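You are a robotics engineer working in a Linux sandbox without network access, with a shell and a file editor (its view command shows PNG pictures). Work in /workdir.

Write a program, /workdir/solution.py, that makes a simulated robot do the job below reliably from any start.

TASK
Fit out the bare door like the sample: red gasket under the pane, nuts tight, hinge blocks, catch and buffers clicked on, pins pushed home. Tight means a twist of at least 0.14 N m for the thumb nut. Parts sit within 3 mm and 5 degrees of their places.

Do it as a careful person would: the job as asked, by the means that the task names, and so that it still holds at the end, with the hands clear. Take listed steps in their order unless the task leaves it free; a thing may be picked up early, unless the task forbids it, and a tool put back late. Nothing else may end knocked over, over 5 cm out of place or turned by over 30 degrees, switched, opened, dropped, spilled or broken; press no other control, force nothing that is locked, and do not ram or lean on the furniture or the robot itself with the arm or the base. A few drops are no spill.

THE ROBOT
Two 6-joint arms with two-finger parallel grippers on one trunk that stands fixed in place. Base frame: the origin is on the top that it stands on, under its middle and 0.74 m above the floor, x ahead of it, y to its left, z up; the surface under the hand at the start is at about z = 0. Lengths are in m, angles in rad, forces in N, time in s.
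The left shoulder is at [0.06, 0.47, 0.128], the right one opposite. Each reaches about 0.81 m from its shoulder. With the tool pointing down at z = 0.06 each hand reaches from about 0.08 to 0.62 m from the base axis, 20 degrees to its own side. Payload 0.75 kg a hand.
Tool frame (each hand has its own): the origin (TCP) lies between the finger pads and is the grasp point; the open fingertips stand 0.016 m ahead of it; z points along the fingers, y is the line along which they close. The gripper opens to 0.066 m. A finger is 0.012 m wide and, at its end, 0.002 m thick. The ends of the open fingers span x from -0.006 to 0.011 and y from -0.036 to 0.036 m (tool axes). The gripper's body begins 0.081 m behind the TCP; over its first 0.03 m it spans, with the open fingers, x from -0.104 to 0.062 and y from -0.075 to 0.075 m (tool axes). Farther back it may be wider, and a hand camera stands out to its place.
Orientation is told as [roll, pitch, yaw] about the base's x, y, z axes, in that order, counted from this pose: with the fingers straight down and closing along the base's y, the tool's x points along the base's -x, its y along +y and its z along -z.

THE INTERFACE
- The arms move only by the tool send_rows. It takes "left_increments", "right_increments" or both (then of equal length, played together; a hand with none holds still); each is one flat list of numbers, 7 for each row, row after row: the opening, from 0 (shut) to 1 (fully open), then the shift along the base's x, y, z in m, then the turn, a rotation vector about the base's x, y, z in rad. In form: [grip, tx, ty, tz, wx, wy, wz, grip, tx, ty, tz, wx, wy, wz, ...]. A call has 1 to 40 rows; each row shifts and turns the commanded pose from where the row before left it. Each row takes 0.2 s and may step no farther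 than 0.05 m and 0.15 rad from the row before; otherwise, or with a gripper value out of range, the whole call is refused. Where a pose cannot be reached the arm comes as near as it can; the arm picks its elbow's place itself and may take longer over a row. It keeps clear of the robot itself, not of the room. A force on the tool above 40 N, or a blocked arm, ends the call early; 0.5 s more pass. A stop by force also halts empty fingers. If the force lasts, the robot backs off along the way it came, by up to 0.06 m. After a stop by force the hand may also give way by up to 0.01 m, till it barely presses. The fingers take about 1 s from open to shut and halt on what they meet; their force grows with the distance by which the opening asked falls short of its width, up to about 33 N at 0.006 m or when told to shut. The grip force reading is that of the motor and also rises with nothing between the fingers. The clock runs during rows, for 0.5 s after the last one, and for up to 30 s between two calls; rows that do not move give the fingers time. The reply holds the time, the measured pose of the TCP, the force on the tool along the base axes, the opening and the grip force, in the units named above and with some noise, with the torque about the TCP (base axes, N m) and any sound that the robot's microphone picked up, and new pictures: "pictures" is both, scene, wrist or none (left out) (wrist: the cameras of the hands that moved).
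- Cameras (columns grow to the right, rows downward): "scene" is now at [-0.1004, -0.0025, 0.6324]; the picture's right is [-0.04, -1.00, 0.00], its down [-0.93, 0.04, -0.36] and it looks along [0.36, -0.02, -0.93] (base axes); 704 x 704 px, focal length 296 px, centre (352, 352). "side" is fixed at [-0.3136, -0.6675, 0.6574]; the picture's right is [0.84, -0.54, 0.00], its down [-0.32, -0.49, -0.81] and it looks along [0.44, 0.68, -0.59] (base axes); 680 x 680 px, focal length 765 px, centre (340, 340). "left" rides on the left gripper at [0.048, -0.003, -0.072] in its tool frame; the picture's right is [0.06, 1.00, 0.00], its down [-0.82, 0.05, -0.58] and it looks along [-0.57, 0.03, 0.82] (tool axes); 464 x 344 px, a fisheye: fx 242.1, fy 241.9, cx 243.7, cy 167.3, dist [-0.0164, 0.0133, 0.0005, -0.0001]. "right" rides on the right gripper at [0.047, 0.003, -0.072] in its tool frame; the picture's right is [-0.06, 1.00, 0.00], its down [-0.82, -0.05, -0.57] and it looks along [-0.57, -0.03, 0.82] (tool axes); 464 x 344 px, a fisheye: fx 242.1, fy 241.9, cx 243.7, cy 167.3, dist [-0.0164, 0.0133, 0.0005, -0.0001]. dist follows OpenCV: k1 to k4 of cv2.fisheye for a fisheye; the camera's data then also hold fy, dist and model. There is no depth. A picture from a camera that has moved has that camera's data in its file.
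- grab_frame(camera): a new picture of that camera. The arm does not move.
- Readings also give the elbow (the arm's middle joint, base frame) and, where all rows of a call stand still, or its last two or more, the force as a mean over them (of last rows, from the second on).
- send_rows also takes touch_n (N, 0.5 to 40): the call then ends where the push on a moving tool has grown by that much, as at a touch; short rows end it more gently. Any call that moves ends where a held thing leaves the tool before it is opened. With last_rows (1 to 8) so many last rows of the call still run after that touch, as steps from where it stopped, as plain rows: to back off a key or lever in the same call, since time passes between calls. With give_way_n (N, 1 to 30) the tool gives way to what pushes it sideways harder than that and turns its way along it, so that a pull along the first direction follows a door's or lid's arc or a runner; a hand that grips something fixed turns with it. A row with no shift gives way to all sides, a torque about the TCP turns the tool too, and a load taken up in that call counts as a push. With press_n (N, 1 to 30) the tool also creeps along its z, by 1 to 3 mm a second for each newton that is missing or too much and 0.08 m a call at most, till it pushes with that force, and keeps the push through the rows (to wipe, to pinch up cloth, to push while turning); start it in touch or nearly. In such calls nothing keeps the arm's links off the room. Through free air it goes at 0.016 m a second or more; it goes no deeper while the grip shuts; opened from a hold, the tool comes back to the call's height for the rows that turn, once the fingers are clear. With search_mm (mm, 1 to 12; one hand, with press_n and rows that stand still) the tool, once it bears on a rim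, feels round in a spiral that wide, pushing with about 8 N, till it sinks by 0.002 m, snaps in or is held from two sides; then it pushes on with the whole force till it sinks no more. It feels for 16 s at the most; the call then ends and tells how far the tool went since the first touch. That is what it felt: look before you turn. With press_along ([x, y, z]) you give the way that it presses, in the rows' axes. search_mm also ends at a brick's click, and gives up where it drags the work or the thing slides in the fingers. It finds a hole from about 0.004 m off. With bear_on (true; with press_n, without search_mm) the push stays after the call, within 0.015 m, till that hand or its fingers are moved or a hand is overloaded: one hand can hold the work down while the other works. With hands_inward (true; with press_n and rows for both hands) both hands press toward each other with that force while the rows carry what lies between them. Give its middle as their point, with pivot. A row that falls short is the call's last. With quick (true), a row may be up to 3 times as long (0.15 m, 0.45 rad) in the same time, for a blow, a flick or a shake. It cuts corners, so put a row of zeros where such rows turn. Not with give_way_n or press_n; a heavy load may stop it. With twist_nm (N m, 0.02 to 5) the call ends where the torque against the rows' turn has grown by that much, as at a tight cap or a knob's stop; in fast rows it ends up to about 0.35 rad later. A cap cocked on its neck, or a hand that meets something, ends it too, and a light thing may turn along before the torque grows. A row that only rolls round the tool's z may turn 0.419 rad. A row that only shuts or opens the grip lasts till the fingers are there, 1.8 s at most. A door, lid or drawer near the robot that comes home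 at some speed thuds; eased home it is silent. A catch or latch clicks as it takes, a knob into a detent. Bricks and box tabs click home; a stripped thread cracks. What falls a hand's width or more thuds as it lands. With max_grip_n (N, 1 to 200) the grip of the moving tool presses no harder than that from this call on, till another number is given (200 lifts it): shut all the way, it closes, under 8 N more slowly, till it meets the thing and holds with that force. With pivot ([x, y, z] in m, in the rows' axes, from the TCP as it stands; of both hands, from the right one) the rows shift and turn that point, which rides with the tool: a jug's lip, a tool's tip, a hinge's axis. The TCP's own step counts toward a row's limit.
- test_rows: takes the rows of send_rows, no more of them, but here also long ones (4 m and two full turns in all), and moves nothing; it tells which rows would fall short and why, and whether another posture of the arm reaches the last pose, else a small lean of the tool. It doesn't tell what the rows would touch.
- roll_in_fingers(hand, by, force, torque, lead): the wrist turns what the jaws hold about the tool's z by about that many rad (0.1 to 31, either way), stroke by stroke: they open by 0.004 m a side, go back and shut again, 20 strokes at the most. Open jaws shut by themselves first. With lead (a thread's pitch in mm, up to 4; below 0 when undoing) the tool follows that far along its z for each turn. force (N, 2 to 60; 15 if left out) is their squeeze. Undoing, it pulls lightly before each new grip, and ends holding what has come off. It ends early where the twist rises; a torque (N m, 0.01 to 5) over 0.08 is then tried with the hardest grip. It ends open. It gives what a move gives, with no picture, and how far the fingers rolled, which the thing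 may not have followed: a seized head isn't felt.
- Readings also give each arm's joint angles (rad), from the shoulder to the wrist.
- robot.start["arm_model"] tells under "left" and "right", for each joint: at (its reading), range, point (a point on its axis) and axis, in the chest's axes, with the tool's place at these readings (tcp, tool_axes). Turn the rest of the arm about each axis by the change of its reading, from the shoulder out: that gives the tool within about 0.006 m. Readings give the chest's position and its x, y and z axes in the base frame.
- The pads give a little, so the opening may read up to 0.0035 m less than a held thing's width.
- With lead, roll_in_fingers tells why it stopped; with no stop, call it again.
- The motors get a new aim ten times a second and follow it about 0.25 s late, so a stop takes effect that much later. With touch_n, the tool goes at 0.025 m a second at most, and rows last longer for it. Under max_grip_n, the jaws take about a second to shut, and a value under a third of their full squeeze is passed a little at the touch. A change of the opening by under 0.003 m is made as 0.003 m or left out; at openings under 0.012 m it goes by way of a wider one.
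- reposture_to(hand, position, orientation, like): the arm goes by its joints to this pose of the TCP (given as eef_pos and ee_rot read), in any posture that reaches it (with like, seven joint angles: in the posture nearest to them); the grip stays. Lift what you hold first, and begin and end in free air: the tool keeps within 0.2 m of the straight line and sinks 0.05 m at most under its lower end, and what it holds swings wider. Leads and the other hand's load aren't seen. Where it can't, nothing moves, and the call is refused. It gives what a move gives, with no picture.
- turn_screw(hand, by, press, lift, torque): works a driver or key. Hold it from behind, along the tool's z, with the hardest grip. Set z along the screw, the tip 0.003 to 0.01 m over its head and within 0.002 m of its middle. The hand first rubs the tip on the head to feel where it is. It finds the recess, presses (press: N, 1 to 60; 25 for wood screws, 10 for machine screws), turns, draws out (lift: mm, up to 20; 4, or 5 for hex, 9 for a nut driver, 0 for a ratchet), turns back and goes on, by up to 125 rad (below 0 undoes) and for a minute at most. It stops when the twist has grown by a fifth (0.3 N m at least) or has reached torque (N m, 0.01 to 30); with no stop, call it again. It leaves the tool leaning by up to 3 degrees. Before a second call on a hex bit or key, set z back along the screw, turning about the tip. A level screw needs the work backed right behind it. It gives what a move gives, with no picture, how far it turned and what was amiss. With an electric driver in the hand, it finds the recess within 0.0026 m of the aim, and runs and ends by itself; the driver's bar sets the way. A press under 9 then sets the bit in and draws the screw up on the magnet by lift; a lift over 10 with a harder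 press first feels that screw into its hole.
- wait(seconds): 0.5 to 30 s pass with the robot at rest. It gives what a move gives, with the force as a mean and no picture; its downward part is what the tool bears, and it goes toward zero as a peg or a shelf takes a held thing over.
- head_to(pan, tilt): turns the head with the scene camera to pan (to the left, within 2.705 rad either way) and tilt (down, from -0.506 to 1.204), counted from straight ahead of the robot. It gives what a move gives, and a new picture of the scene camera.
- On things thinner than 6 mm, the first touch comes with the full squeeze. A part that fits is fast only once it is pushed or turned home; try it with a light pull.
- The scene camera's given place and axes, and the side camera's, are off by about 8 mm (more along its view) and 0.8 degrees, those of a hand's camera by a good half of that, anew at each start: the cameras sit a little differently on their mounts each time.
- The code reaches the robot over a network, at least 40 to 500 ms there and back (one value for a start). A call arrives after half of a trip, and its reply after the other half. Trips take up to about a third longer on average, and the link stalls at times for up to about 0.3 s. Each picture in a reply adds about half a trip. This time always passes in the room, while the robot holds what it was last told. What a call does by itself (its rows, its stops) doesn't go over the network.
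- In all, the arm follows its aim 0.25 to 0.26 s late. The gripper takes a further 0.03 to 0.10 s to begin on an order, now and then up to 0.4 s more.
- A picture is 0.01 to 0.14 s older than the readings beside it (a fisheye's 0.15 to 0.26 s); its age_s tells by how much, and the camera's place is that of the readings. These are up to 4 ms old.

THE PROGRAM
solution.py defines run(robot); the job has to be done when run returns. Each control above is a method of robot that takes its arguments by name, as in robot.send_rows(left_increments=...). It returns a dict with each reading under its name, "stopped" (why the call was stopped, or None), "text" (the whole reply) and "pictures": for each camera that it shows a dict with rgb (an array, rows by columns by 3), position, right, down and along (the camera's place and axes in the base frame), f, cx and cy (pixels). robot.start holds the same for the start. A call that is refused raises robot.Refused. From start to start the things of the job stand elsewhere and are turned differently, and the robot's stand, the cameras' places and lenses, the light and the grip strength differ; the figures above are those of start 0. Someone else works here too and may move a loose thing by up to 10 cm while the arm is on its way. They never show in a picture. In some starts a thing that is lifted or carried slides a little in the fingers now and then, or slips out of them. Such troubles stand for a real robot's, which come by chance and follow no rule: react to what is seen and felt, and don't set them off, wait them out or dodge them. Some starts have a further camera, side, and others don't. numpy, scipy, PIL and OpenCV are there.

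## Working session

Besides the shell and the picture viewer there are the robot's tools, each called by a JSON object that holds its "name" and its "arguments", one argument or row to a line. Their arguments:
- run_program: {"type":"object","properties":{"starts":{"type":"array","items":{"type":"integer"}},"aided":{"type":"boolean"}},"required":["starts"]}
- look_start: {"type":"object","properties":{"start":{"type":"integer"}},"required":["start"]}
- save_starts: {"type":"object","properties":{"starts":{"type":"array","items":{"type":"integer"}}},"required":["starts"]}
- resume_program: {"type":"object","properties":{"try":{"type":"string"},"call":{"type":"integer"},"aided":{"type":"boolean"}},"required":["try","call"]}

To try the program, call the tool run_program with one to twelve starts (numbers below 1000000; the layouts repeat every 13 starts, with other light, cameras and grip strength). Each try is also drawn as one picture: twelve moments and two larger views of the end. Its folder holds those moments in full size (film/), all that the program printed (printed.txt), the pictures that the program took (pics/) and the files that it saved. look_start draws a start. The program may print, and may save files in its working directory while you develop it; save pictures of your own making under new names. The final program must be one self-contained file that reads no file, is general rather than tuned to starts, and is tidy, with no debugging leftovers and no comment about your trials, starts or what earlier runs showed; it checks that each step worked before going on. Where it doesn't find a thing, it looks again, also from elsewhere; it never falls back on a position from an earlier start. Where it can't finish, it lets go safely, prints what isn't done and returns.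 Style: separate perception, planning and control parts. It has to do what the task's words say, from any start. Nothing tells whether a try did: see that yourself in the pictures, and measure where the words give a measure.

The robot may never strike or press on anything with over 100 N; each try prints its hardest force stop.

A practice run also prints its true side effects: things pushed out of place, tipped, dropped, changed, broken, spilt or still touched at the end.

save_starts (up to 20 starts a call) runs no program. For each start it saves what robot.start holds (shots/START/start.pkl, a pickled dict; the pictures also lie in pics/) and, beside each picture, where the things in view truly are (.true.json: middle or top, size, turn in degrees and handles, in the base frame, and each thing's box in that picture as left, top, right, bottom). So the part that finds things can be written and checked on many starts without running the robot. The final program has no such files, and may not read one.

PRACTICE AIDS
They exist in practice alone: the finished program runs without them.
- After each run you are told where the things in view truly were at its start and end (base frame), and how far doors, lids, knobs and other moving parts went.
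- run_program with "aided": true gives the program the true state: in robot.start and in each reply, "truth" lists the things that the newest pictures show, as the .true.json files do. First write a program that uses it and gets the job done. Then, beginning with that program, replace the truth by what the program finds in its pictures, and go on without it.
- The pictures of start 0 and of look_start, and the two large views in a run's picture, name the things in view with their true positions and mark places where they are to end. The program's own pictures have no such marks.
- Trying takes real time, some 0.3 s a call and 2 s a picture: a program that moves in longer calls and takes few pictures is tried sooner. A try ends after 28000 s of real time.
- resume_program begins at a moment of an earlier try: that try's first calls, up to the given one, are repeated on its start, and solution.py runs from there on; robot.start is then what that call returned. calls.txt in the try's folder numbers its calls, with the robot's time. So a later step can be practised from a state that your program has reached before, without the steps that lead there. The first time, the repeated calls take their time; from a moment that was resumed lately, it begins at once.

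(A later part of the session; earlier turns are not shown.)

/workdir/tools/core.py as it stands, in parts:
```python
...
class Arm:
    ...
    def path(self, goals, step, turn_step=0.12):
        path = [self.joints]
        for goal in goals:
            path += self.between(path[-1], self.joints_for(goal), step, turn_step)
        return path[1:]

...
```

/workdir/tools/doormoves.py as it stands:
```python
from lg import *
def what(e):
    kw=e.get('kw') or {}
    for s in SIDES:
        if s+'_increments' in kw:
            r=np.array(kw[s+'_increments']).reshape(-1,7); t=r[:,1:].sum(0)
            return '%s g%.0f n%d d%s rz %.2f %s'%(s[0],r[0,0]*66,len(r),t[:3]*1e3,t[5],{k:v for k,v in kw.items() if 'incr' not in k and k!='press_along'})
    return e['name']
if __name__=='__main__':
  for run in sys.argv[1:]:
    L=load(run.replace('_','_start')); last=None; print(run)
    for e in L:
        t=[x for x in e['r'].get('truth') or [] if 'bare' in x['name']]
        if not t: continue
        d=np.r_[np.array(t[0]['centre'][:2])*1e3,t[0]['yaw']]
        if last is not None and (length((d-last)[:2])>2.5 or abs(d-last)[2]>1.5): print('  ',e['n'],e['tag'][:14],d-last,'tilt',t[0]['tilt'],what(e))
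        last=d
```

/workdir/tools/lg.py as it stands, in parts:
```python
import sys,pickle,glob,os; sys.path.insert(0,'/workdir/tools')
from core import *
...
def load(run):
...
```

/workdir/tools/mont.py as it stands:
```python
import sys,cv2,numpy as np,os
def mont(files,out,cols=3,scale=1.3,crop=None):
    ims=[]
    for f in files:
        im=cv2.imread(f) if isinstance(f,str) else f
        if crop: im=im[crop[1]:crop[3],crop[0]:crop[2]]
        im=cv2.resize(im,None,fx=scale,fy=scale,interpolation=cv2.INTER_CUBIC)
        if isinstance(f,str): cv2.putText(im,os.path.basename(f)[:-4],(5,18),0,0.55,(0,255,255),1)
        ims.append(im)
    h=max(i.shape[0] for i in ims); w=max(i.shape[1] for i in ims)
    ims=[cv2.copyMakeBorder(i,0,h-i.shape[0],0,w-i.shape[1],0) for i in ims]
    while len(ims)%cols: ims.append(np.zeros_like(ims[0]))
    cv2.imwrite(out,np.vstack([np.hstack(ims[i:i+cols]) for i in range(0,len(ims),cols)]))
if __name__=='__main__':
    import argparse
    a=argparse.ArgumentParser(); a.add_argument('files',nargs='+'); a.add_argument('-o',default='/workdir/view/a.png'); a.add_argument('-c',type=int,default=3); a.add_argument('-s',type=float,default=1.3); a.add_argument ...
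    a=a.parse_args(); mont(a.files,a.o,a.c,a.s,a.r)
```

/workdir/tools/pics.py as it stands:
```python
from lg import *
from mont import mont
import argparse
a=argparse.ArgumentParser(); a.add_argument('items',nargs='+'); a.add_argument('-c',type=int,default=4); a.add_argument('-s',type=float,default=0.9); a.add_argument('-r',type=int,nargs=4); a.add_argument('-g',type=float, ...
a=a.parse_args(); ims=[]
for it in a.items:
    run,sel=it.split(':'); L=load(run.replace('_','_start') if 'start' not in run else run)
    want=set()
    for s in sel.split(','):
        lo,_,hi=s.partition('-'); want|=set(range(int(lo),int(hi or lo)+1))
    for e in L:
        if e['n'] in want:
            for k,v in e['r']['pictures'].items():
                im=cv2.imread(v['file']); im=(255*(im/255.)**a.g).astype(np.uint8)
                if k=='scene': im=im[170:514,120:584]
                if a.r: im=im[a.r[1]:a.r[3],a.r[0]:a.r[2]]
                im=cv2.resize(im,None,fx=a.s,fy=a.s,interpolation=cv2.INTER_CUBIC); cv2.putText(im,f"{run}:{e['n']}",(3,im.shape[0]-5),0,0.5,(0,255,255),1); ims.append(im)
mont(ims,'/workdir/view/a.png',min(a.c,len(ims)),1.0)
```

```bash
cd /workdir && cat tools/devtail.py | head -80; grep -n "TAKE.*pin" runs/011_start22/notes.txt | head -3; awk '/TAKE.*pin/{f=1} f' runs/011_start22/notes.txt | cut -c1-220 | head -70
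```

```text
# ---------------------------------------------------------------- development only
import os, pickle, time, re, traceback
np.set_printoptions(precision=1, suppress=True, linewidth=200, floatmode='fixed', sign=' ')
START = int(re.search(r'start(\d+)', os.getcwd()).group(1)) if re.search(r'start(\d+)', os.getcwd()) else -1


class Spy:
    """Logs the calls."""
    def __init__(self, robot):
        self.inner, self.start, self.Refused = robot, robot.start, robot.Refused
        self.count, self.rig, self.t, self.truth, self.tag = 0, None, robot.start.get('t', 0), robot.start.get('truth'), ''
        self.file = open('log.pkl', 'wb'); self.notes = open('notes.txt', 'w')
        self.dump(dict(n=0, name='start', r=self.strip(robot.start)))

    def strip(self, r):
        r = dict(r)
        r['pictures'] = {k: {a: b for a, b in v.items() if a != 'rgb'} for k, v in (r.get('pictures') or {}).items()}
        return r

    def dump(self, e):
        pickle.dump(e, self.file); self.file.flush()

    def note(self, *a):
        print('[%d %.0fs]' % (self.count, self.t), *a, file=self.notes, flush=True)

    def __getattr__(self, name):
        f = getattr(self.inner, name)
        def call(**kw):
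            self.count += 1
            pre = None
            if self.rig:
                c = self.rig.calibration
                pre = dict(state=c.state.copy(), cov=c.covariance.astype(np.float64).copy(), window=c.window_open,
                           joints={s: a.joints.copy() for s, a in ((a.side, a) for a in self.rig.arms)},
                           slack={a.side: a.slack.copy() for a in self.rig.arms}, held={a.side: None if a.grasp is None else (a.grasp.kind.name, a.held.copy()) for a in self.rig.arms})
            try:
                r = f(**kw)
            except self.Refused as e:
                self.note('REFUSED', name, str(e)[:300]); raise
            self.t = r.get('t', self.t)
            if r.get('truth'): self.truth = r['truth']
            self.dump(dict(n=self.count, name=name, kw=kw, r=self.strip(r), pre=pre, tag=self.tag))
            extra = [l for l in r.get('text', '').split('\n') if not re.match(r'(t:|left_|right_|left joints|right joints|chest|head pan|taken|every row|picture|stops so far)', l)]
            if r.get('stopped') or (extra and name != 'test_rows'):
                self.note('  >', name, 'STOP:' + str(r['stopped'])[:200] if r.get('stopped') else '', ' | '.join(extra)[:400])
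            return r
        return call


SPY = None
def note(*a): SPY.note(*a)
def fs(f): return 'NONE' if not f else 'sur %.0f share %.2f %s' % (f.surprise, f.share, ' '.join('%d/%d' % x for x in zip(f.support, f.shown) if x[1] or x[0]))
514:[698 1260s] TAKE right hinge pin [ 298.4 -202.6   14.0]
529:[716 1299s] TAKE left hinge pin [ 191.5    1.2   12.0]
531:[719 1310s] TAKE right hinge pin [ 300.4 -203.6   14.0]
[698 1260s] TAKE right hinge pin [ 298.4 -202.6   14.0]
[700 1268s]   locate hinge pin wood sur 1 share 0.96 12/17 1/1 13/13 1/1 18/18 5/8 53/53 52/52 2/2 9/9 4/4 [ -0.4   0.0  -0.0   0.0   0.0 102.6]
[701 1268s]   grasp turn 0 lean 0.0 crowd 0.03 1
[702 1272s]   locate hinge pin wood sur 4 share 0.86 12/18 0/4 0/1 0/3 12/19 4/4 6/6 4/4 49/49 0/1 13/14 0/1 49/49 [ 0.8  0.8 -0.0  0.0  0.0 -9.2]
[705 1277s]   gripped w 4.4 miss [ 0.3  0.1  0.3 -3.6 -7.3  2.8] F [-0.3  1.2  2.6]
[706 1278s]   held | sur 4 share 0.99 [ -0.7  -0.2  -1.5   0.1 -21.4  -0.6] | sur 1 share 1.00 [   0.9   -0.2   -0.2    0.1 -122.8   -7.1] w 4.4
[706 1278s] PLACE right hinge pin at (10, 0) mm on the door
[708 1283s]   door ok sur 0 share 0.99 18/18 52/52 48/49 [ 0.3  0.3 -0.1  0.4  1.1 -0.5]
[708 1283s]   held | sur 0 share 0.94 [ 0.1  0.0 -0.0 -0.2  0.1 -2.0] | sur 1 share 0.94 [  0.7  -0.0   0.9   0.1 -28.0  -3.4] w 4.4
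[709 1285s]   door ok sur 1 share 1.00 19/19 46/47 44/43 [ 0.3 -0.2  0.1 -0.4  1.2  0.0]
[709 1285s]   held | sur 0 share 0.94 [-0.0  0.0  0.0 -0.1 -0.5 -1.0] | sur 1 share 0.94 [  0.8  -0.0   0.9   0.2 -45.3  -3.0] w 4.4
[710 1287s]   lower [-0.5  0.0 19.6] F [ 0.4  0.7  2.1]
[711 1288s]   lower [-0.0  0.2 13.1] F [ 0.1  1.9  1.2]
[712 1289s]   lower [-0.2  0.3  6.3] F [-0.4  1.1  2.5]
[713 1291s]   lower [ 0.7 -0.7 -1.2] F [ 0.3  1.7  1.7]
[716 1299s] TAKE left hinge pin [ 191.5    1.2   12.0]
[717 1305s] TROUBLE the hinge pin is not where it was seen
[719 1310s] TAKE right hinge pin [ 300.4 -203.6   14.0]
[721 1320s]   locate hinge pin wood sur 2 share 0.99 11/11 4/4 17/17 4/6 2/2 17/17 52/52 1/1 9/9 5/5 53/53 [   0.1    0.3    0.0    0.0    0.0 -124.0]
[722 1320s]   grasp turn 0 lean 0.0 crowd 0.02 1
[724 1331s]   locate hinge pin wood sur 7 share 0.86 16/19 0/3 0/1 0/3 8/19 4/4 6/6 4/4 49/49 0/1 13/14 0/1 49/49 [ 1.4 -0.4 -0.0  0.0  0.0 -0.7]
[727 1335s]   gripped w 4.4 miss [-0.1  0.4  1.0  1.8 -1.1 -5.7] F [ 0.6  1.5  4.7]
[728 1337s]   held | sur 4 share 1.00 [ -0.7  -0.2  -1.3   0.1 -21.8   0.4] | sur 1 share 1.00 [   1.0   -0.2    0.2    0.1 -131.2   -8.0] w 4.4
[728 1337s] PLACE right hinge pin at (14, 0) mm on the door
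[730 1342s]   door ok sur 3 share 1.00 15/15 49/49 51/51 [-1.1 -0.3 -0.4  0.1  2.1  2.3]
[730 1342s]   held | sur 0 share 0.86 [ 0.1  0.0 -0.0 -0.1 -0.1  1.3] | sur 0 share 0.85 [  1.1   0.0  -0.3  -0.0 -68.1  -1.7] w 4.4
[731 1344s]   door ok sur 0 share 1.00 16/16 43/43 47/47 [-0.2  0.1 -0.1 -0.3 -1.1  0.2]
[731 1344s]   held | sur 0 share 0.93 [-0.0  0.0  0.0 -0.1 -0.6 -1.1] | sur 1 share 0.93 [  1.0   0.0  -0.6   0.2 -78.5  -4.1] w 4.4
[732 1345s]   lower [-0.0 -0.7 20.0] F [ 0.5  0.9  1.4]
[733 1347s]   lower [  0.3   0.1  13.0] F [ 0.2  1.5  1.7]
[734 1348s]   lower [ 0.2  0.1  8.1] F [-0.1 -0.5  4.0]
[735 1349s]   lower [ 1.4 -0.8  7.7] F [-0.4  0.3 14.3]
[738 1358s] TAKE left hinge pin [193.2  -0.7  12.0]
[741 1365s] TROUBLE the hinge pin is not where it was seen
[743 1371s] TAKE right hinge pin [ 300.0 -204.1   14.0]
[746 1382s] TROUBLE the hinge pin is not where it was seen
[748 1390s] TAKE right hinge pin [ 300.0 -204.0   14.0]
[751 1402s] TROUBLE the hinge pin is not where it was seen
[753 1409s] TAKE right hinge pin [ 300.0 -204.0   14.0]
[756 1421s] TROUBLE the hinge pin is not where it was seen
[758 1428s] TAKE right hinge pin [ 300.0 -204.0   14.0]
[761 1440s] TROUBLE the hinge pin is not where it was seen
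[763 1447s] TAKE right hinge pin [ 300.0 -204.0   14.0]
[766 1459s] TROUBLE the hinge pin is not where it was seen
[769 1466s] END
```

```bash
cd /workdir && ./py tools/pics.py 011_22:708,709,716,717,731,740,741 -s 0.9 -c 4; cat > /tmp/t1.py <<'E'
import sys; sys.path.insert(0,'/workdir/tools')
from lg import *
run,a,b=sys.argv[1],int(sys.argv[2]),int(sys.argv[3]); pat=sys.argv[4]
L=load(run.replace('_','_start'))
for e in L:
    if a<=e['n']<=b:
        kw={k:(len(v)//7 if 'incr' in k else v) for k,v in e.get('kw',{}).items()}
        t=[(x['name'],np.round(np.array(x['centre'])*1e3).astype(int).tolist(),x['yaw'],x.get('tilt')) for x in (e['r'].get('truth') or []) if any(p in x['name'] for p in pat.split(','))]
        print(e['n'],e['name'],kw,list(e['r']['pictures']),t, e['r'].get('stopped') or '')
E
./py /tmp/t1.py 011_22 705 741 pin | cut -c1-250
```

```text
705 send_rows {'right_increments': 1} [] [('hinge pin', [276, -197, 20], 172.0, 90), ('hinge pin', [315, -211, 20], 176.0, 90)] 
706 send_rows {'right_increments': 5, 'pictures': 'wrist'} ['right'] [('hinge pin', [276, -197, 20], 171.0, 90), ('hinge pin', [316, -212, 73], 172.0, 90)] 
707 test_rows {'right_increments': 8} [] [('hinge pin', [276, -197, 20], 171.0, 90), ('hinge pin', [316, -212, 74], 174.0, 90)] 
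708 send_rows {'right_increments': 18, 'pictures': 'wrist'} ['right'] [('hinge pin', [276, -197, 20], 171.0, 90), ('hinge pin', [189, -18, 68], -140.0, 89)] 
709 send_rows {'right_increments': 4, 'pictures': 'wrist'} ['right'] [('hinge pin', [276, -197, 20], 171.0, 90), ('hinge pin', [195, -20, 47], -132.0, 89)] 
710 send_rows {'right_increments': 3} [] [('hinge pin', [276, -197, 20], 171.0, 90), ('hinge pin', [193, -19, 40], -133.0, 89)] 
711 send_rows {'right_increments': 3} [] [('hinge pin', [276, -197, 20], 171.0, 90), ('hinge pin', [193, -19, 33], -139.0, 89)] 
712 send_rows {'right_increments': 3} [] [('hinge pin', [276, -197, 20], 171.0, 90), ('hinge pin', [193, -19, 27], -138.0, 89)] 
713 send_rows {'right_increments': 3} [] [('hinge pin', [276, -197, 20], 171.0, 90), ('hinge pin', [192, -20, 19], -140.0, 89)] 
714 send_rows {'right_increments': 1} [] [('hinge pin', [276, -197, 20], 171.0, 90), ('hinge pin', [193, -20, 17], -34.0, 85)] 
715 send_rows {'right_increments': 5} [] [('hinge pin', [276, -197, 20], 171.0, 90), ('hinge pin', [193, -20, 17], -34.0, 85)] 
716 send_rows {'right_increments': 24} [] [('hinge pin', [276, -197, 20], 171.0, 90), ('hinge pin', [193, -20, 17], -34.0, 85)] 
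717 send_rows {'left_increments': 23, 'pictures': 'wrist'} ['left'] [('hinge pin', [276, -197, 20], 171.0, 90), ('hinge pin', [193, -20, 17], -34.0, 85)] 
718 send_rows {'left_increments': 22} [] [('hinge pin', [276, -197, 20], 171.0, 90), ('hinge pin', [193, -20, 17], -34.0, 85)] 
719 grab_frame {'camera': 'scene'} ['scene'] [('hinge pin', [276, -197, 20], 171.0, 90), ('hinge pin', [193, -20, 17], -34.0, 85)] 
720 test_rows {'right_increments': 12} [] [('hinge pin', [276, -197, 20], 171.0, 90), ('hinge pin', [193, -20, 17], -34.0, 85)] 
721 send_rows {'right_increments': 33, 'pictures': 'wrist'} ['right'] [('hinge pin', [276, -197, 20], 171.0, 90), ('hinge pin', [193, -20, 17], -34.0, 85)] 
722 test_rows {'right_increments': 14} [] [('hinge pin', [276, -197, 20], 171.0, 90), ('hinge pin', [193, -20, 17], -34.0, 85)] 
723 send_rows {'right_increments': 40} [] [('hinge pin', [276, -197, 20], 171.0, 90), ('hinge pin', [193, -20, 17], -34.0, 85)] 
724 send_rows {'right_increments': 4, 'pictures': 'wrist'} ['right'] [('hinge pin', [276, -197, 20], 171.0, 90), ('hinge pin', [193, -20, 17], -34.0, 85)] 
725 send_rows {'right_increments': 4} [] [('hinge pin', [276, -197, 20], 171.0, 90), ('hinge pin', [193, -20, 17], -34.0, 85)] 
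726 send_rows {'right_increments': 3} [] [('hinge pin', [276, -197, 20], 171.0, 90), ('hinge pin', [193, -20, 17], -34.0, 85)] 
727 send_rows {'right_increments': 1} [] [('hinge pin', [276, -197, 20], 169.0, 90), ('hinge pin', [193, -20, 17], -34.0, 85)] 
728 send_rows {'right_increments': 5, 'pictures': 'wrist'} ['right'] [('hinge pin', [277, -198, 75], 170.0, 90), ('hinge pin', [193, -20, 17], -34.0, 85)] 
729 test_rows {'right_increments': 8} [] [('hinge pin', [277, -197, 75], 169.0, 90), ('hinge pin', [193, -20, 17], -34.0, 85)] 
730 send_rows {'right_increments': 18, 'pictures': 'wrist'} ['right'] [('hinge pin', [186, 17, 67], -139.0, 89), ('hinge pin', [193, -20, 17], -34.0, 85)] 
731 send_rows {'right_increments': 4, 'pictures': 'wrist'} ['right'] [('hinge pin', [189, 17, 48], -146.0, 89), ('hinge pin', [193, -20, 17], -34.0, 85)] 
732 send_rows {'right_increments': 3} [] [('hinge pin', [189, 17, 41], -145.0, 89), ('hinge pin', [193, -20, 17], -34.0, 85)] 
733 send_rows {'right_increments': 3} [] [('hinge pin', [188, 17, 34], -143.0, 89), ('hinge pin', [193, -20, 17], -34.0, 85)] 
734 send_rows {'right_increments': 3} [] [('hinge pin', [188, 17, 29], -146.0, 89), ('hinge pin', [193, -20, 18], 10.0, 91)] 
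735 send_rows {'right_increments': 3} [] [('hinge pin', [189, 18, 29], -132.0, 89), ('hinge pin', [194, -19, 18], 9.0, 91)] 
736 send_rows {'right_increments': 1} [] [('hinge pin', [186, 18, 24], -32.0, 67), ('hinge pin', [194, -19, 18], 6.0, 90)] 
737 send_rows {'right_increments': 5} [] [('hinge pin', [179, 15, 17], -3.0, 85), ('hinge pin', [194, -19, 17], -16.0, 85)] 
738 send_rows {'right_increments': 18} [] [('hinge pin', [179, 15, 17], -3.0, 85), ('hinge pin', [194, -19, 17], -16.0, 85)] 
739 test_rows {'left_increments': 12} [] [('hinge pin', [179, 15, 17], -3.0, 85), ('hinge pin', [194, -19, 17], -16.0, 85)] 
740 send_rows {'left_increments': 22, 'pictures': 'wrist'} ['left'] [('hinge pin', [179, 15, 17], -3.0, 85), ('hinge pin', [194, -19, 17], -16.0, 85)] 
741 send_rows {'left_increments': 6, 'pictures': 'wrist'} ['left'] [('hinge pin', [179, 15, 17], -3.0, 85), ('hinge pin', [194, -19, 17], -16.0, 85)] 
```

View /workdir/view/a.png

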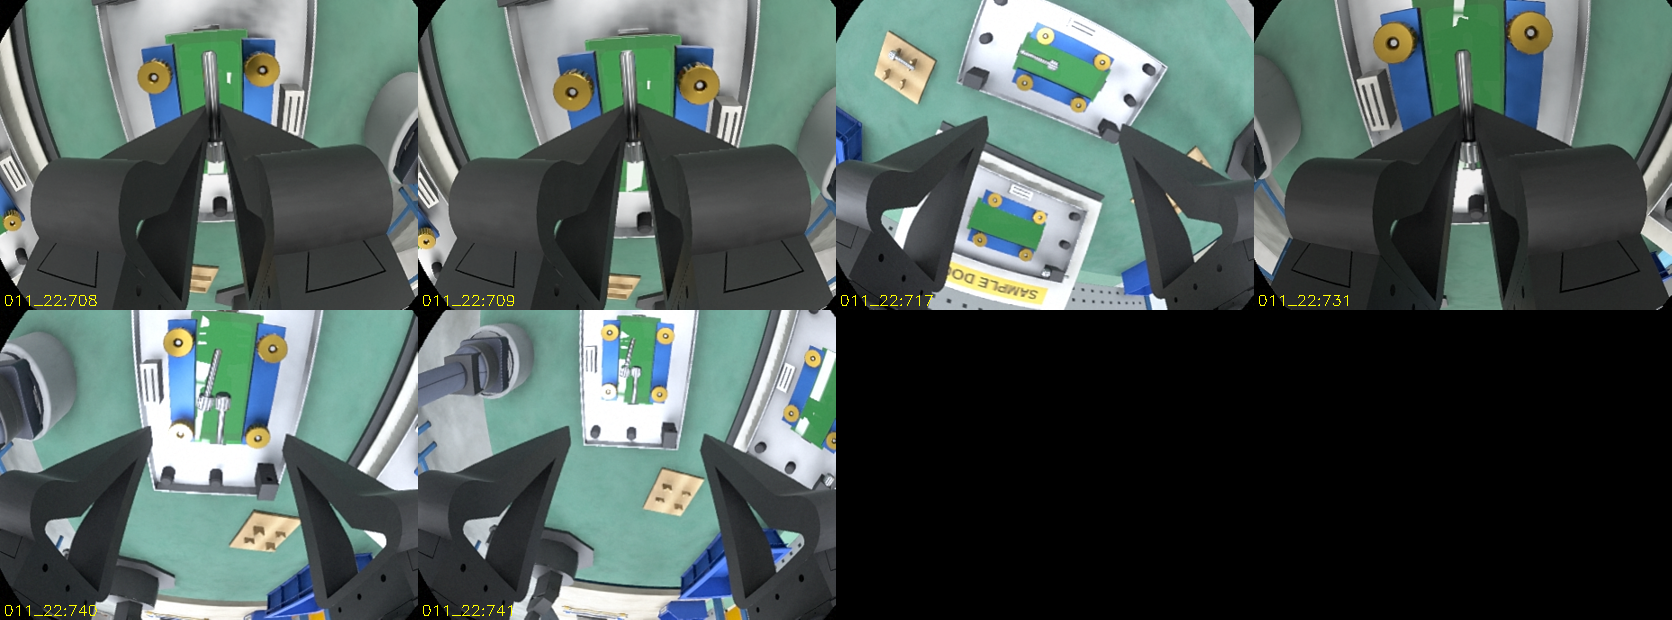

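```bash
cd /workdir && awk '/TAKE.*pin/{f=1} f' runs/011_start26/notes.txt | cut -c1-200 | grep -v "lower\|door ok" | head -60
```

```text
[803 1198s] TAKE right hinge pin [ 320.8 -269.1   14.0]
[805 1201s]   locate hinge pin wood sur 0 share 0.95 17/18 1/1 2/3 0/4 17/18 1/1 9/9 3/4 51/51 14/14 1/1 52/52 [ 0.0 -0.4  0.0  0.0  0.0 32.3]
[806 1201s]   grasp turn 0 lean 0.0 crowd 0.02 1
[807 1205s]   locate hinge pin wood sur 4 share 0.86 11/19 0/3 0/1 0/3 15/19 4/4 6/6 4/4 49/49 0/1 12/13 0/2 48/49 [ 0.5  0.8  0.0  0.0  0.0 -7.5]
[810 1209s]   gripped w 4.5 miss [-0.0  0.9  0.8  2.0 -2.7  4.7] F [-0.4 -1.1  5.6]
[811 1211s]   held | sur 3 share 1.00 [ -0.4   0.1  -1.5  -0.0 -16.0   1.6] | sur 0 share 0.99 [  0.5   0.1  -0.9  -0.0 -78.0  -4.6] w 4.5
[811 1211s] PLACE right hinge pin at (-14, 0) mm on the door
[813 1216s]   held | sur 0 share 0.92 [ 0.0  0.0 -0.0 -0.0 -0.5  0.6] | sur 1 share 0.92 [  1.1  -0.0  -0.9   0.2 -77.4  -3.2] w 4.5
[814 1217s]   held | sur 0 share 1.00 [ 0.1  0.0 -0.1 -0.1 -0.7 -1.2] | sur 1 share 1.00 [  0.9  -0.1   0.6   0.3 -52.8  -5.0] w 4.5
[821 1230s] TAKE left hinge pin [204.8 -35.5  12.0]
[823 1234s]   > send_rows STOP:stopped in row 18 (left hand): the force on the tool passed its limit at 54 N (the readings are from after the stop); the commanded pose is now the measured one stopped 
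[823 1234s] TROUBLE the left hand was stopped: stopped in row 18 (left hand): the force on the tool passed its limit at 54 N (the readings are from after the stop); the commanded pose is now the measu
[824 1239s] TAKE right hinge pin [ 320.8 -269.1   14.0]
[826 1246s]   locate hinge pin wood sur 1 share 0.96 11/11 4/4 14/17 3/8 1/1 17/17 52/52 1/1 8/8 6/6 53/53 [  0.2   0.2  -0.0   0.0   0.0 102.7]
[827 1246s]   grasp turn 0 lean 0.0 crowd 0.00 1
[829 1256s]   locate hinge pin wood sur 7 share 0.86 12/19 0/3 0/1 0/3 14/19 4/4 6/6 4/4 49/49 0/1 11/14 0/1 49/49 [ 1.9 -1.5 -0.0  0.0  0.0  1.9]
[832 1260s]   gripped w 4.5 miss [  1.2   0.3  -0.6  -2.1 -10.2   0.1] F [-0.5 -1.0  3.6]
[833 1262s]   held | sur 1 share 1.00 [ -0.5   0.0  -0.8  -0.0 -12.9   8.5] | sur 0 share 1.00 [  0.5  -0.0  -0.1   0.0 -80.9   2.3] w 4.5
[833 1262s] PLACE right hinge pin at (-14, 0) mm on the door
[835 1268s]   held | sur 1 share 0.75 [ 0.1  0.1  0.0 -0.4  0.6 -5.1] | sur 2 share 0.76 [ 0.1  0.0  3.0 -0.4 66.2 -4.3] w 4.5
[836 1270s]   held | sur 0 share 0.90 [-0.1  0.0 -0.1 -0.2 -1.3 -1.0] | sur 1 share 0.91 [  0.4   0.0   0.1   0.0 -49.4  -4.4] w 4.5
[843 1283s] TAKE left hinge pin [201.6 -34.6  12.0]
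[845 1287s]   > send_rows STOP:stopped in row 18 (left hand): the force on the tool passed its limit at 51 N (the readings are from after the stop); the commanded pose is now the measured one stopped 
[845 1287s] TROUBLE the left hand was stopped: stopped in row 18 (left hand): the force on the tool passed its limit at 51 N (the readings are from after the stop); the commanded pose is now the measu
[847 1292s] TAKE right hinge pin [ 320.0 -270.5   14.0]
[850 1304s] TROUBLE the hinge pin is not where it was seen
[852 1312s] TAKE right hinge pin [ 320.0 -270.6   14.0]
[855 1323s] TROUBLE the hinge pin is not where it was seen
[857 1331s] TAKE right hinge pin [ 320.0 -270.7   14.0]
[860 1342s] TROUBLE the hinge pin is not where it was seen
[862 1350s] TAKE right hinge pin [ 320.1 -270.5   14.0]
[865 1362s] TROUBLE the hinge pin is not where it was seen
[867 1369s] TAKE right hinge pin [ 320.0 -270.6   14.0]
[870 1380s] TROUBLE the hinge pin is not where it was seen
[873 1388s] END
```

```bash
cd /workdir && ./py tools/pics.py 011_26:813,814,835,836 -s 0.9 -c 4; cat > /tmp/t2.py <<'E'
import sys; sys.path.insert(0,'/workdir/tools')
from lg import *
L=load('011_start26')
np.set_printoptions(precision=2)
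for e in L:
    if 820<=e['n']<=824 or 843<=e['n']<=846:
        r=e['r']; print(e['n'],e['name'],{k:(len(v)//7 if 'incr' in k else v) for k,v in e['kw'].items()})
        if 'left_eef_pos' in r: print('  L',np.array(r['left_eef_pos'])*1e3,np.array(r['left_ee_rot']),np.array(r['left_joint angles']),r['left_contact_force'],'R',np.array(r['right_eef_pos'])*1e3)
        if e['name']=='test_rows': print(r['text'][:600])
        if e['n']==823:
            rows=np.array(e['kw']['left_increments']).reshape(-1,7); print(np.c_[np.cumsum(rows[:,1:4],0)*1e3,rows[:,4:]*10]); print(r['text'][:1500])
E
./py /tmp/t2.py
```

```text
820 send_rows {'right_increments': 5}
  L [ 299.60  624.40  207.90] [ 0.04 -0.01  0.44] [-0.55 -0.25  0.00  1.90 -0.04  1.48 -0.10] [0.1, 0.4, -0.3] R [199.60 -44.30  82.90]
821 send_rows {'right_increments': 21}
  L [ 299.70  624.30  207.90] [ 0.04 -0.01  0.44] [-0.55 -0.25  0.00  1.90 -0.04  1.48 -0.10] [0.2, -0.5, 0.3] R [ 304.70 -622.00  199.70]
822 test_rows {'left_increments': 13}
every row is in reach
823 send_rows {'left_increments': 25, 'pictures': 'wrist'}
  L [ 386.00  136.30  139.80] [ 0.06 -0.14  1.27] [ 0.83  0.48  0.00  1.19 -0.09  1.59  2.11] [0.1, -0.1, 5.8] R [ 305.00 -622.60  200.20]
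[[  26.35  -18.92   -4.91    0.02   -0.03    0.37]
 [  49.90  -39.95   -9.85   -0.01   -0.02    0.46]
 [  71.76  -64.23  -14.80   -0.01   -0.01    0.46]
 [  91.52  -91.60  -19.74   -0.00   -0.01    0.46]
 [ 108.79 -121.88  -24.69    0.00   -0.02    0.46]
 [ 123.21 -154.82  -29.63    0.01   -0.02    0.46]
 [ 134.41 -190.16  -34.57    0.01   -0.02    0.46]
 [ 141.50 -227.43  -39.50    0.02    0.00    0.46]
 [ 145.38 -266.48  -44.44    0.02   -0.03    0.46]
 [ 145.20 -306.84  -49.37    0.02   -0.04    0.46]
 [ 140.75 -348.08  -54.30    0.03   -0.04    0.46]
 [ 131.87 -389.74  -59.23    0.03   -0.05    0.46]
 [ 118.46 -431.36  -64.15    0.02   -0.06    0.46]
 [ 100.44 -472.42  -69.08    0.02   -0.07    0.46]
 [  77.81 -512.44  -74.00    0.02   -0.07    0.46]
 [  50.61 -550.88  -78.92    0.01   -0.08    0.46]
 [  18.95 -587.25  -83.85    0.01   -0.09    0.46]
 [   0.96 -604.14  -86.31   -0.00   -0.05    0.23]
 [ -17.02 -621.02  -88.77   -0.00   -0.05    0.23]
 [ -37.05 -636.37  -91.23   -0.00   -0.05    0.23]
 [ -57.07 -651.71  -93.70   -0.00   -0.05    0.23]
 [ -79.01 -665.26  -96.17   -0.01   -0.05    0.23]
 [-100.95 -678.81  -98.64   -0.01   -0.05    0.23]
 [-100.95 -678.81  -98.64    0.00    0.00    0.00]
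 [-100.95 -678.81  -98.64    0.00    0.00    0.00]]
t: 1233.9
left_eef_pos: [0.386, 0.1363, 0.1398]
left_ee_rot: [0.058, -0.138, 1.272]
left_contact_force: [0.1, -0.1, 5.8]
left_ft_torque: [-0.01, -0.24, 0.14]
left_grip_width: 0.0647
left_grip_force: 0.1
left_joint angles: [0.834, 0.48, 0.0, 1.189, -0.087, 1.592, 2.114]
left_elbow: [0.1881, 0.3282, 0.3672]
right_eef_pos: [0.305, -0.6226, 0.2002]
right_ee_rot: [-0.019, -0.019, -0.492]
right_contact_force: [0.9, -0.9, 0.0]
right_ft_torque: [0.02, 0.05, -0.02]
right_grip_width: 0.0154
right_grip_force: 0.0
right_joint angles: [-0.545, -0.239, 0.0, 1.922, -0.019, 1.44, -0.051]
right_elbow: [0.0492, -0.463, 0.4341]
left joints allow a turn about the tool's z of: [5.061, -0.873]
chest position: [0.0001, 0.0, 0.1281]
chest axes: [[1.0, -0.0001, 0.0001], [0.0001, 1.0, 0.0], [-0.0001, 0.0, 1.0]]
head pan, tilt: [0.017, 1.093]
stops so far: 1, the hardest at 54 N
stopped in row 18 (left hand): the force on the tool passed its limit at 54 N (the readings are from after the stop); the commanded pose is now the measured one
824 send_rows {'left_increments': 21}
  L [ 298.50  625.50  207.50] [ 0.02  0.00  0.44] [-0.56 -0.24  0.00  1.90 -0.02  1.48 -0.13] [-3.5, -3.1, -1.2] R [ 305.00 -622.50  200.00]
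843 send_rows {'right_increments': 21}
  L [ 300.50  627.20  209.50] [ 0.02 -0.01  0.44] [-0.57 -0.24  0.00  1.89 -0.02  1.48 -0.13] [0.5, -0.5, -0.2] R [ 306.10 -623.80  199.00]
844 test_rows {'left_increments': 13}
every row is in reach
845 send_rows {'left_increments': 25, 'pictures': 'wrist'}
  L [ 401.40  147.00  130.20] [ 0.04 -0.12  1.32] [ 0.79  0.48  0.00  1.22 -0.08  1.54  2.12] [0.5, -1.9, 5.5] R [ 306.20 -624.10  199.50]
846 send_rows {'left_increments': 22}
  L [ 297.70  625.80  207.80] [ 0.03 -0.00  0.43] [-0.56 -0.25  0.00  1.90 -0.03  1.48 -0.13] [-3.6, -3.0, -2.6] R [ 306.10 -623.90  199.30]
```

View /workdir/view/a.png

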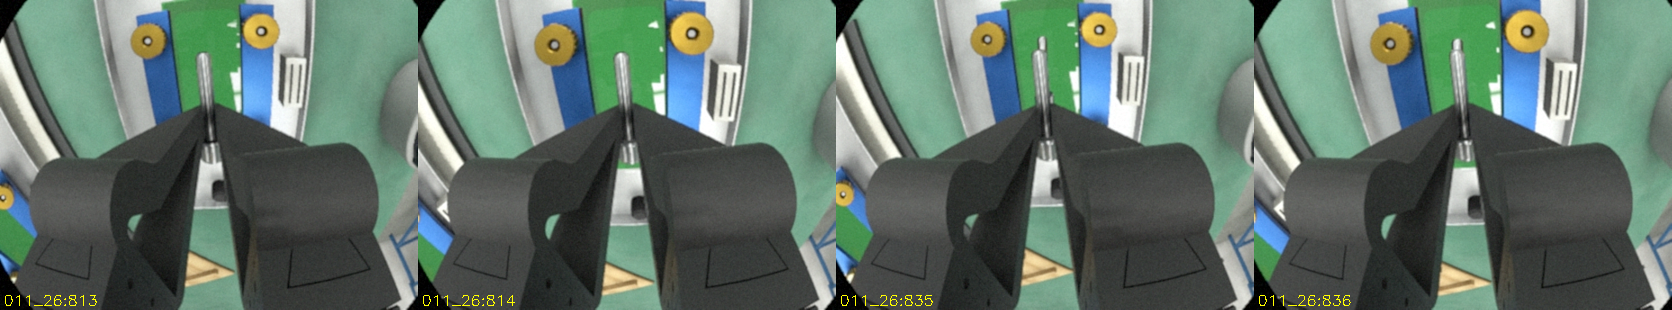

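```bash
cd /workdir && grep -n "TROUBLE\|TAKE\|SEATED" runs/011_start24/notes.txt | cut -c1-170 | head -50; echo; grep -n "TROUBLE\|TAKE\|SEATED" runs/011_start23/notes.txt | cut -c1-170 | head -50
```

```text
25:[42 98s] TAKE left gasket [ 191.0  311.7   16.0]
38:[59 127s]   SEATED sur 0 share 0.97 62/62 60/60 26/30 [-0.2  0.6 -0.5 -0.5  7.4  2.6]
39:[59 127s] TAKE left pane [ 263.6  353.8   16.0]
55:[77 156s]   SEATED sur 0 share 0.87 64/64 41/62 30/30 [-0.5 -0.5 -0.8  0.1  2.2  1.6]
56:[77 156s] TAKE left glazing bar [-12.5 218.8   0.0]
73:[96 185s]   SEATED sur 3 share 1.00 144/144 141/141 27/28 [ -1.1   0.3  -0.9 -42.1 -17.0  -1.5]
74:[96 185s] TAKE left glazing bar [  46.6  323.2    0.0]
93:[117 216s]   SEATED sur 0 share 0.95 130/148 28/28 148/148 28/28 [ 0.3 -0.1  0.3  2.2  4.0  0.2]
95:[118 218s] TAKE right thumb nut [  31.9 -220.0    0.0]
103:[152 232s] TROUBLE the right hand cannot get there
107:[180 240s] TROUBLE the right hand cannot get there
113:[190 257s] TAKE right thumb nut [  31.8 -220.8    0.0]
120:[224 268s] TROUBLE the right hand cannot get there
123:[251 275s] TROUBLE the right hand cannot get there
126:[278 282s] TROUBLE the right hand cannot get there
129:[286 302s] TAKE right thumb nut [  31.4 -220.6    0.0]
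183:[356 452s]   SEATED turns 6.02 sur 0 share 1.00 8/8 8/8 7/7 7/7 8/8 10/10 [ 0.1 -0.1 -1.1  0.3  0.4  0.0]
184:[356 452s] TAKE right thumb nut [  51.4 -130.8    0.0]
244:[442 628s] TROUBLE it is not on its stud
245:[443 630s] TAKE right thumb nut [146.9  -8.4  20.0]
246:[446 634s] TROUBLE the thumb nut is not where it was seen
247:[449 644s] TAKE right thumb nut [  -7.1 -252.2    0.0]
324:[528 756s] TROUBLE it does not go in
392:[597 842s] TROUBLE it does not go in
460:[666 928s] TROUBLE it does not go in
464:[674 942s] TAKE right thumb nut [  -7.8 -251.1    0.0]
536:[748 1038s] TROUBLE it does not go in
605:[818 1125s] TROUBLE it does not go in

24:[42 88s] TAKE left gasket [ 206.0  350.9   16.0]
37:[62 121s]   SEATED sur 0 share 0.97 65/66 30/30 66/66 26/30 [ -0.0  -0.6  -0.3 -15.5   6.5  -1.2]
38:[62 121s] TAKE left pane [ 287.8  361.8   16.0]
54:[80 149s]   SEATED sur 0 share 0.89 47/66 5/5 65/65 30/30 [-0.5 -0.4 -0.7 -0.1  0.6  0.9]
55:[80 149s] TAKE left glazing bar [  84.2  281.7    0.0]
72:[99 176s]   SEATED sur 1 share 1.00 148/148 28/28 148/148 28/28 [  0.7  -0.3  -1.3 -27.1  -5.9  -2.3]
73:[99 176s] TAKE left glazing bar [ -5.5 314.1   0.0]
90:[123 209s]   SEATED sur 2 share 1.00 148/148 28/28 148/148 28/28 [-0.4 -0.4 -0.8 32.5 16.0 -0.8]
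91:[124 216s] TAKE right thumb nut [  10.5 -194.0    0.0]
164:[220 398s]   SEATED turns 6.18 sur 0 share 0.72 5/8 8/8 5/5 1/1 7/7 7/8 1/10 [-0.0 -0.0 -1.8 -0.0 -0.2 -0.0]
165:[220 398s] TAKE right thumb nut [  33.5 -293.0    0.0]
222:[304 561s]   SEATED turns 6.11 sur 1 share 1.00 8/8 8/8 5/5 1/1 7/7 8/8 10/10 [-0.0 -0.1 -2.6  0.5  0.1  0.0]
223:[304 561s] TAKE right thumb nut [  58.5 -250.0    0.0]
278:[382 716s]   SEATED turns 6.13 sur 3 share 0.88 4/8 6/8 8/8 8/8 6/6 10/10 [ 0.5 -0.1 -2.4  0.2  1.6 -0.0]
279:[382 716s] TAKE right thumb nut [  41.5 -148.5    0.0]
302:[408 760s] TROUBLE the right hand was stopped: stopped in row 3 (right hand): the held thing left the tool; the commanded pose is now the measured one
316:[420 794s] TROUBLE the right hand was stopped: stopped in row 3 (right hand): the force on the tool passed its limit at 45 N (the readings are from after the stop); t
322:[424 800s] TROUBLE the right hand cannot get there
324:[424 800s] TROUBLE the right hand cannot get there
326:[424 800s] TROUBLE the right hand cannot get there
328:[424 800s] TROUBLE the right hand cannot get there
330:[424 800s] TROUBLE the right hand cannot get there
```

```bash
cd /workdir && sed -n 95,128p runs/011_start24/notes.txt | cut -c1-200; echo; sed -n 279,323p runs/011_start23/notes.txt | cut -c1-220; ./py tools/doormoves.py 011_23
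```

```text
[118 218s] TAKE right thumb nut [  31.9 -220.0    0.0]
[120 223s]   > send_rows  right hand out of reach, approached as far as the arm can: row 17 (row 17: the arm would meet the other arm; short by 0.025 m and 0.105 rad)
[120 223s]   locate thumb nut mat sur 0 share 1.00 9/9 1/1 5/5 8/8 10/10 8/8 [ 0.1 -0.2  0.0  0.0  0.0  0.0]
[121 223s]   grasp turn 330 lean 0.0 crowd 0.00 1
[122 226s]   locate thumb nut mat sur 0 share 1.00 7/7 7/7 8/8 8/8 8/8 8/8 [ 2.0 -0.0  0.0  0.0  0.0 -0.0]
[125 230s]   gripped w 18.2 miss [-0.3  0.8  1.5 10.4  3.6  2.9] F [-0.2 -1.6  4.4]
[126 232s]   held | sur 0 share 1.00 [ 0.2 -0.2  0.2 -0.1  0.1  0.0] | sur 0 share 1.00 [ 0.0 -0.2  0.6 -0.1  0.0  0.0] w 18.2
[148 232s] PLACE right thumb nut at (30, 0) mm on the door
[152 232s] TROUBLE the right hand cannot get there
[153 239s]   held | sur 0 share 1.00 [ 0.0 -0.0  0.0  0.0  0.1  0.0] | sur 0 share 1.00 [-0.2 -0.0  0.3 -0.0  0.0  0.0] w 18.2
[154 240s]   > send_rows  left hand out of reach, approached as far as the arm can: row 1 (row 1: joint 5 at its end (1 is at the shoulder); short by 0.008 m and 0.0 rad)
[176 240s] PLACE right thumb nut at (30, 0) mm on the door
[180 240s] TROUBLE the right hand cannot get there
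[181 247s]   held | sur 0 share 1.00 [ 0.0 -0.0  0.0  0.0  0.1  0.0] | sur 0 share 1.00 [-0.3 -0.0  0.4 -0.0  0.0  0.0] w 18.2
[182 248s]   > send_rows  left hand out of reach, approached as far as the arm can: row 1 (row 1: joint 5 at its end (1 is at the shoulder); short by 0.011 m and 0.0 rad)
[186 252s]     dip 3.0: 1.08 [-0.4 -0.2  0.4] F [-0.6  0.5  1.7]
[187 253s]     dip 3.0: 0.29 [-0.4 -0.2 -0.5] F [ 0.4 -1.9 14.4]
[190 257s]   > send_rows  left hand out of reach, approached as far as the arm can: row 1 (row 1: joint 5 at its end (1 is at the shoulder); short by 0.02 m and 0.017 rad)
[190 257s] TAKE right thumb nut [  31.8 -220.8    0.0]
[192 259s]   locate thumb nut mat sur 0 share 1.00 9/9 4/4 3/3 9/9 8/8 8/8 8/8 [ 0.4 -0.1  0.0  0.0  0.0  0.0]
[193 259s]   grasp turn 0 lean 0.0 crowd 0.00 1
[194 261s]   locate thumb nut mat sur 0 share 1.00 9/9 1/1 3/3 9/9 8/8 8/8 8/8 [ 0.2 -0.3  0.0  0.0  0.0 -0.0]
[197 266s]   gripped w 18.2 miss [-0.7  0.1  0.7 -1.4  2.8  6.2] F [ 0.3  1.5  4.7]
[198 268s]   held | sur 0 share 1.00 [-0.1 -0.1  0.0  0.1  0.0  0.0] | sur 0 share 1.00 [-0.3 -0.0  0.3  0.1  0.0  0.0] w 18.2
[220 268s] PLACE right thumb nut at (30, 0) mm on the door
[224 268s] TROUBLE the right hand cannot get there
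[225 275s]   held | sur 0 share 1.00 [-0.0 -0.0  0.0  0.2  0.1 -0.0] | sur 0 share 1.00 [-0.4 -0.0  0.6  0.1  0.0 -0.0] w 18.2
[247 275s] PLACE right thumb nut at (30, 0) mm on the door
[251 275s] TROUBLE the right hand cannot get there
[252 282s]   held | sur 0 share 1.00 [ 0.0  0.0  0.0 -0.0  0.1  0.0] | sur 0 share 1.00 [-0.0  0.0  0.1 -0.1  0.0  0.0] w 18.2
[274 282s] PLACE right thumb nut at (30, 0) mm on the door
[278 282s] TROUBLE the right hand cannot get there
[279 289s]   held | sur 0 share 1.00 [-0.0 -0.0  0.0  0.2  0.0  0.0] | sur 0 share 1.00 [-0.3 -0.0  0.5  0.1  0.0  0.0] w 18.2
[283 293s]     dip 3.0: 1.06 [-0.5  0.3 -0.0] F [ 1.1  1.1  2.2]

[382 716s] TAKE right thumb nut [  41.5 -148.5    0.0]
[384 719s]   locate thumb nut mat sur 0 share 1.00 9/9 4/4 4/4 9/9 8/8 8/8 8/8 [-0.3  0.0  0.0  0.0  0.0  0.0]
[385 719s]   grasp turn 0 lean 0.0 crowd 0.00 1
[386 722s]   locate thumb nut mat sur 0 share 1.00 9/9 1/1 2/2 9/9 8/8 8/8 8/8 [-1.0 -0.1  0.0  0.0  0.0 -0.0]
[389 725s]   gripped w 18.7 miss [-1.4  2.6  1.3 13.2  1.0  4.3] F [-1.0 -1.6  2.2]
[390 727s]   held | sur 0 share 1.05 [ 0.2  0.0 -0.1 -0.2 -0.1  0.0] | sur 0 share 1.05 [ 1.3 -0.0 -1.8 -0.2 -0.1  0.0] w 18.7
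[391 727s] PLACE right thumb nut at (-36, -31) mm on the door
[393 732s]   door ok sur 2 share 0.98 35/35 36/36 26/30 124/124 [-0.6  0.2 -0.3  2.0  1.4 -3.9]
[393 732s]   held | sur 1 share 1.05 [ 0.2 -0.0  0.1  0.0  0.2  0.0] | sur 1 share 1.05 [ 2.3 -0.0 -2.7  0.1 -0.2  0.0] w 18.7
[394 734s]   door ok sur 1 share 1.00 27/27 29/29 29/30 122/122 [-0.2 -0.1  0.0  1.3 -0.2  1.4]
[394 734s]   held | sur 0 share 1.05 [-0.1  0.1 -0.1 -0.5 -0.3  0.0] | sur 0 share 1.05 [ 0.5  0.1 -1.2 -0.4  0.0 -0.0] w 18.7
[396 734s]   stroke -2.85 2.85
[398 738s]   axis error [-1.6  6.5  0.6] sway [   -1.3    -2.7   -19.3    -3.3    24.2 -2593.0]
[399 739s]   door ok sur 1 share 0.99 29/29 43/43 75/76 [-0.0  0.6 -0.1 -0.2 -1.2 -0.3]
[399 739s]   held | sur 0 share 1.05 [ 0.0  0.1 -0.0 -0.5 -0.1  0.0] | sur 1 share 1.00 [ 1.5  0.1 -2.3 -0.3 -0.1  0.0] w 18.7
[401 742s]     dip 7.0: 1.32 [-0.6 -0.5 -4.3] F [-2.1 -9.6  3.8]
[401 742s]   enter [ 0.0  0.0] at [ 0.8 -0.3  4.2] tilt [ 8.6 -3.9 -4.4] F [-2.1 -9.6  3.8]
[402 743s]     dip 7.0: 0.01 [-0.7 -0.4  1.1] F [-1.4 -9.6 10.6]
[403 744s]     dip 7.0: 0.07 [-0.6 -0.0  0.6] F [ -2.4 -12.1  17.6]
[403 744s]    rests [ 1.3 -0.8  6.4] lean [-3.2 -9.5] roll -2.84 F [ -2.4 -12.1  17.6] Tz 0.000 w 18.6
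[404 753s]    turned [ 0.8 -0.7  4.2] lean [ 2.0 -8.5] roll 2.84 F [-0.3 -4.7 17.5] Tz 0.150 w 18.5
[407 758s]   door REJECTED NONE [ 0.0  0.0  0.0  0.0  0.0  0.0]
[408 760s]   > send_rows STOP:stopped in row 3 (right hand): the held thing left the tool; the commanded pose is now the measured one stopped in row 3 (right hand): the held thing left the tool; the commanded pose is now
[408 760s] TROUBLE the right hand was stopped: stopped in row 3 (right hand): the held thing left the tool; the commanded pose is now the measured one
[409 761s]    rests [ 0.8 -0.8 63.1] lean [-2.5 -3.3] roll -2.83 F [ -3.7 -11.2  -1.3] Tz -0.020 w 26.6
[410 762s]   door REJECTED NONE [ 0.0  0.0  0.0  0.0  0.0  0.0]
[410 762s]   search door 0.12 [ 38.0 -56.0   0.0   0.0   0.0 174.5]
[411 771s]   search door 0.12 [ -2.0  60.0   0.0   0.0   0.0 174.5]
[413 775s] scene door 0.99191415 [ 196.0  122.0] -156.0
[414 781s]   search door 0.67 [  2.0   2.0   0.0   0.0   0.0  34.9]
[414 781s]   door ok sur 1 share 0.99 43/43 62/63 65/66 51/51 [-2.8  0.5  0.2  0.0 -1.4 23.0]
[415 788s]   door ok sur 1 share 1.00 27/27 80/80 50/50 [-0.3  0.2 -0.1  3.0  0.8 -0.9]
[416 789s]   door ok sur 0 share 1.00 28/28 81/81 50/50 [ 0.1  0.0 -0.0  0.5  0.4  0.6]
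[417 792s]   > send_rows  right hand out of reach, approached as far as the arm can: row 6 (row 6: joint 2, 5 at its end (1 is at the shoulder); short by 0.022 m and 0.122 rad)
[418 792s]   > send_rows  right hand out of reach, approached as far as the arm can: row 1 (row 1: joint 2, 5 at its end (1 is at the shoulder); short by 0.024 m and 0.14 rad)
[419 793s]   > send_rows  right hand out of reach, approached as far as the arm can: row 1 (row 1: joint 2, 5 at its end (1 is at the shoulder); short by 0.048 m and 0.122 rad)
[420 794s]   > send_rows STOP:stopped in row 3 (right hand): the force on the tool passed its limit at 45 N (the readings are from after the stop); the commanded pose is now the measured one right hand out of reach, appr
[420 794s] TROUBLE the right hand was stopped: stopped in row 3 (right hand): the force on the tool passed its limit at 45 N (the readings are from after the stop); the commanded pose is now the measured one
[421 795s]   > send_rows  right hand out of reach, approached as far as the arm can: row 1 (row 1: joint 5 at its end (1 is at the shoulder); short by 0.005 m and 0.052 rad)
[422 796s]   > send_rows  right hand out of reach, approached as far as the arm can: row 1 (row 1: joint 5 at its end (1 is at the shoulder); short by 0.017 m and 0.105 rad)
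[423 799s]   > send_rows  right hand out of reach, approached as far as the arm can: row 10 (row 10: joint 5 at its end (1 is at the shoulder); short by 0.014 m and 0.105 rad)
[424 800s]   > send_rows  right hand out of reach, approached as far as the arm can: row 1 (row 1: the arm is stretched; short by 0.0 m and 0.122 rad)
[424 800s]    rests [ 104.5   96.4   79.4] lean [-122.6 -273.4] roll -2.81 F [-1.8 -6.0 -1.5] Tz 0.040 w 28.6
[424 800s] TROUBLE the right hand cannot get there
[424 800s]    rests [ 104.5   96.4   79.4] lean [-122.6 -273.4] roll -2.81 F [-1.8 -6.0 -1.5] Tz 0.040 w 28.6
011_23
   61 place gasket [ 3.0 -3.0  0.0] tilt 0 l g57 n1 d[ 0.0  0.0  0.0] rz 0.00 {}
   407 place thumb nu [   9.0   88.0  135.0] tilt 0 r g28 n16 d[ 0.0  0.0  0.0] rz 5.64 {'pictures': 'wrist'}
   408 place thumb nu [-1.0  2.0  3.0] tilt 0 r g28 n3 d[-1.1  5.6 31.6] rz -0.01 {}
```

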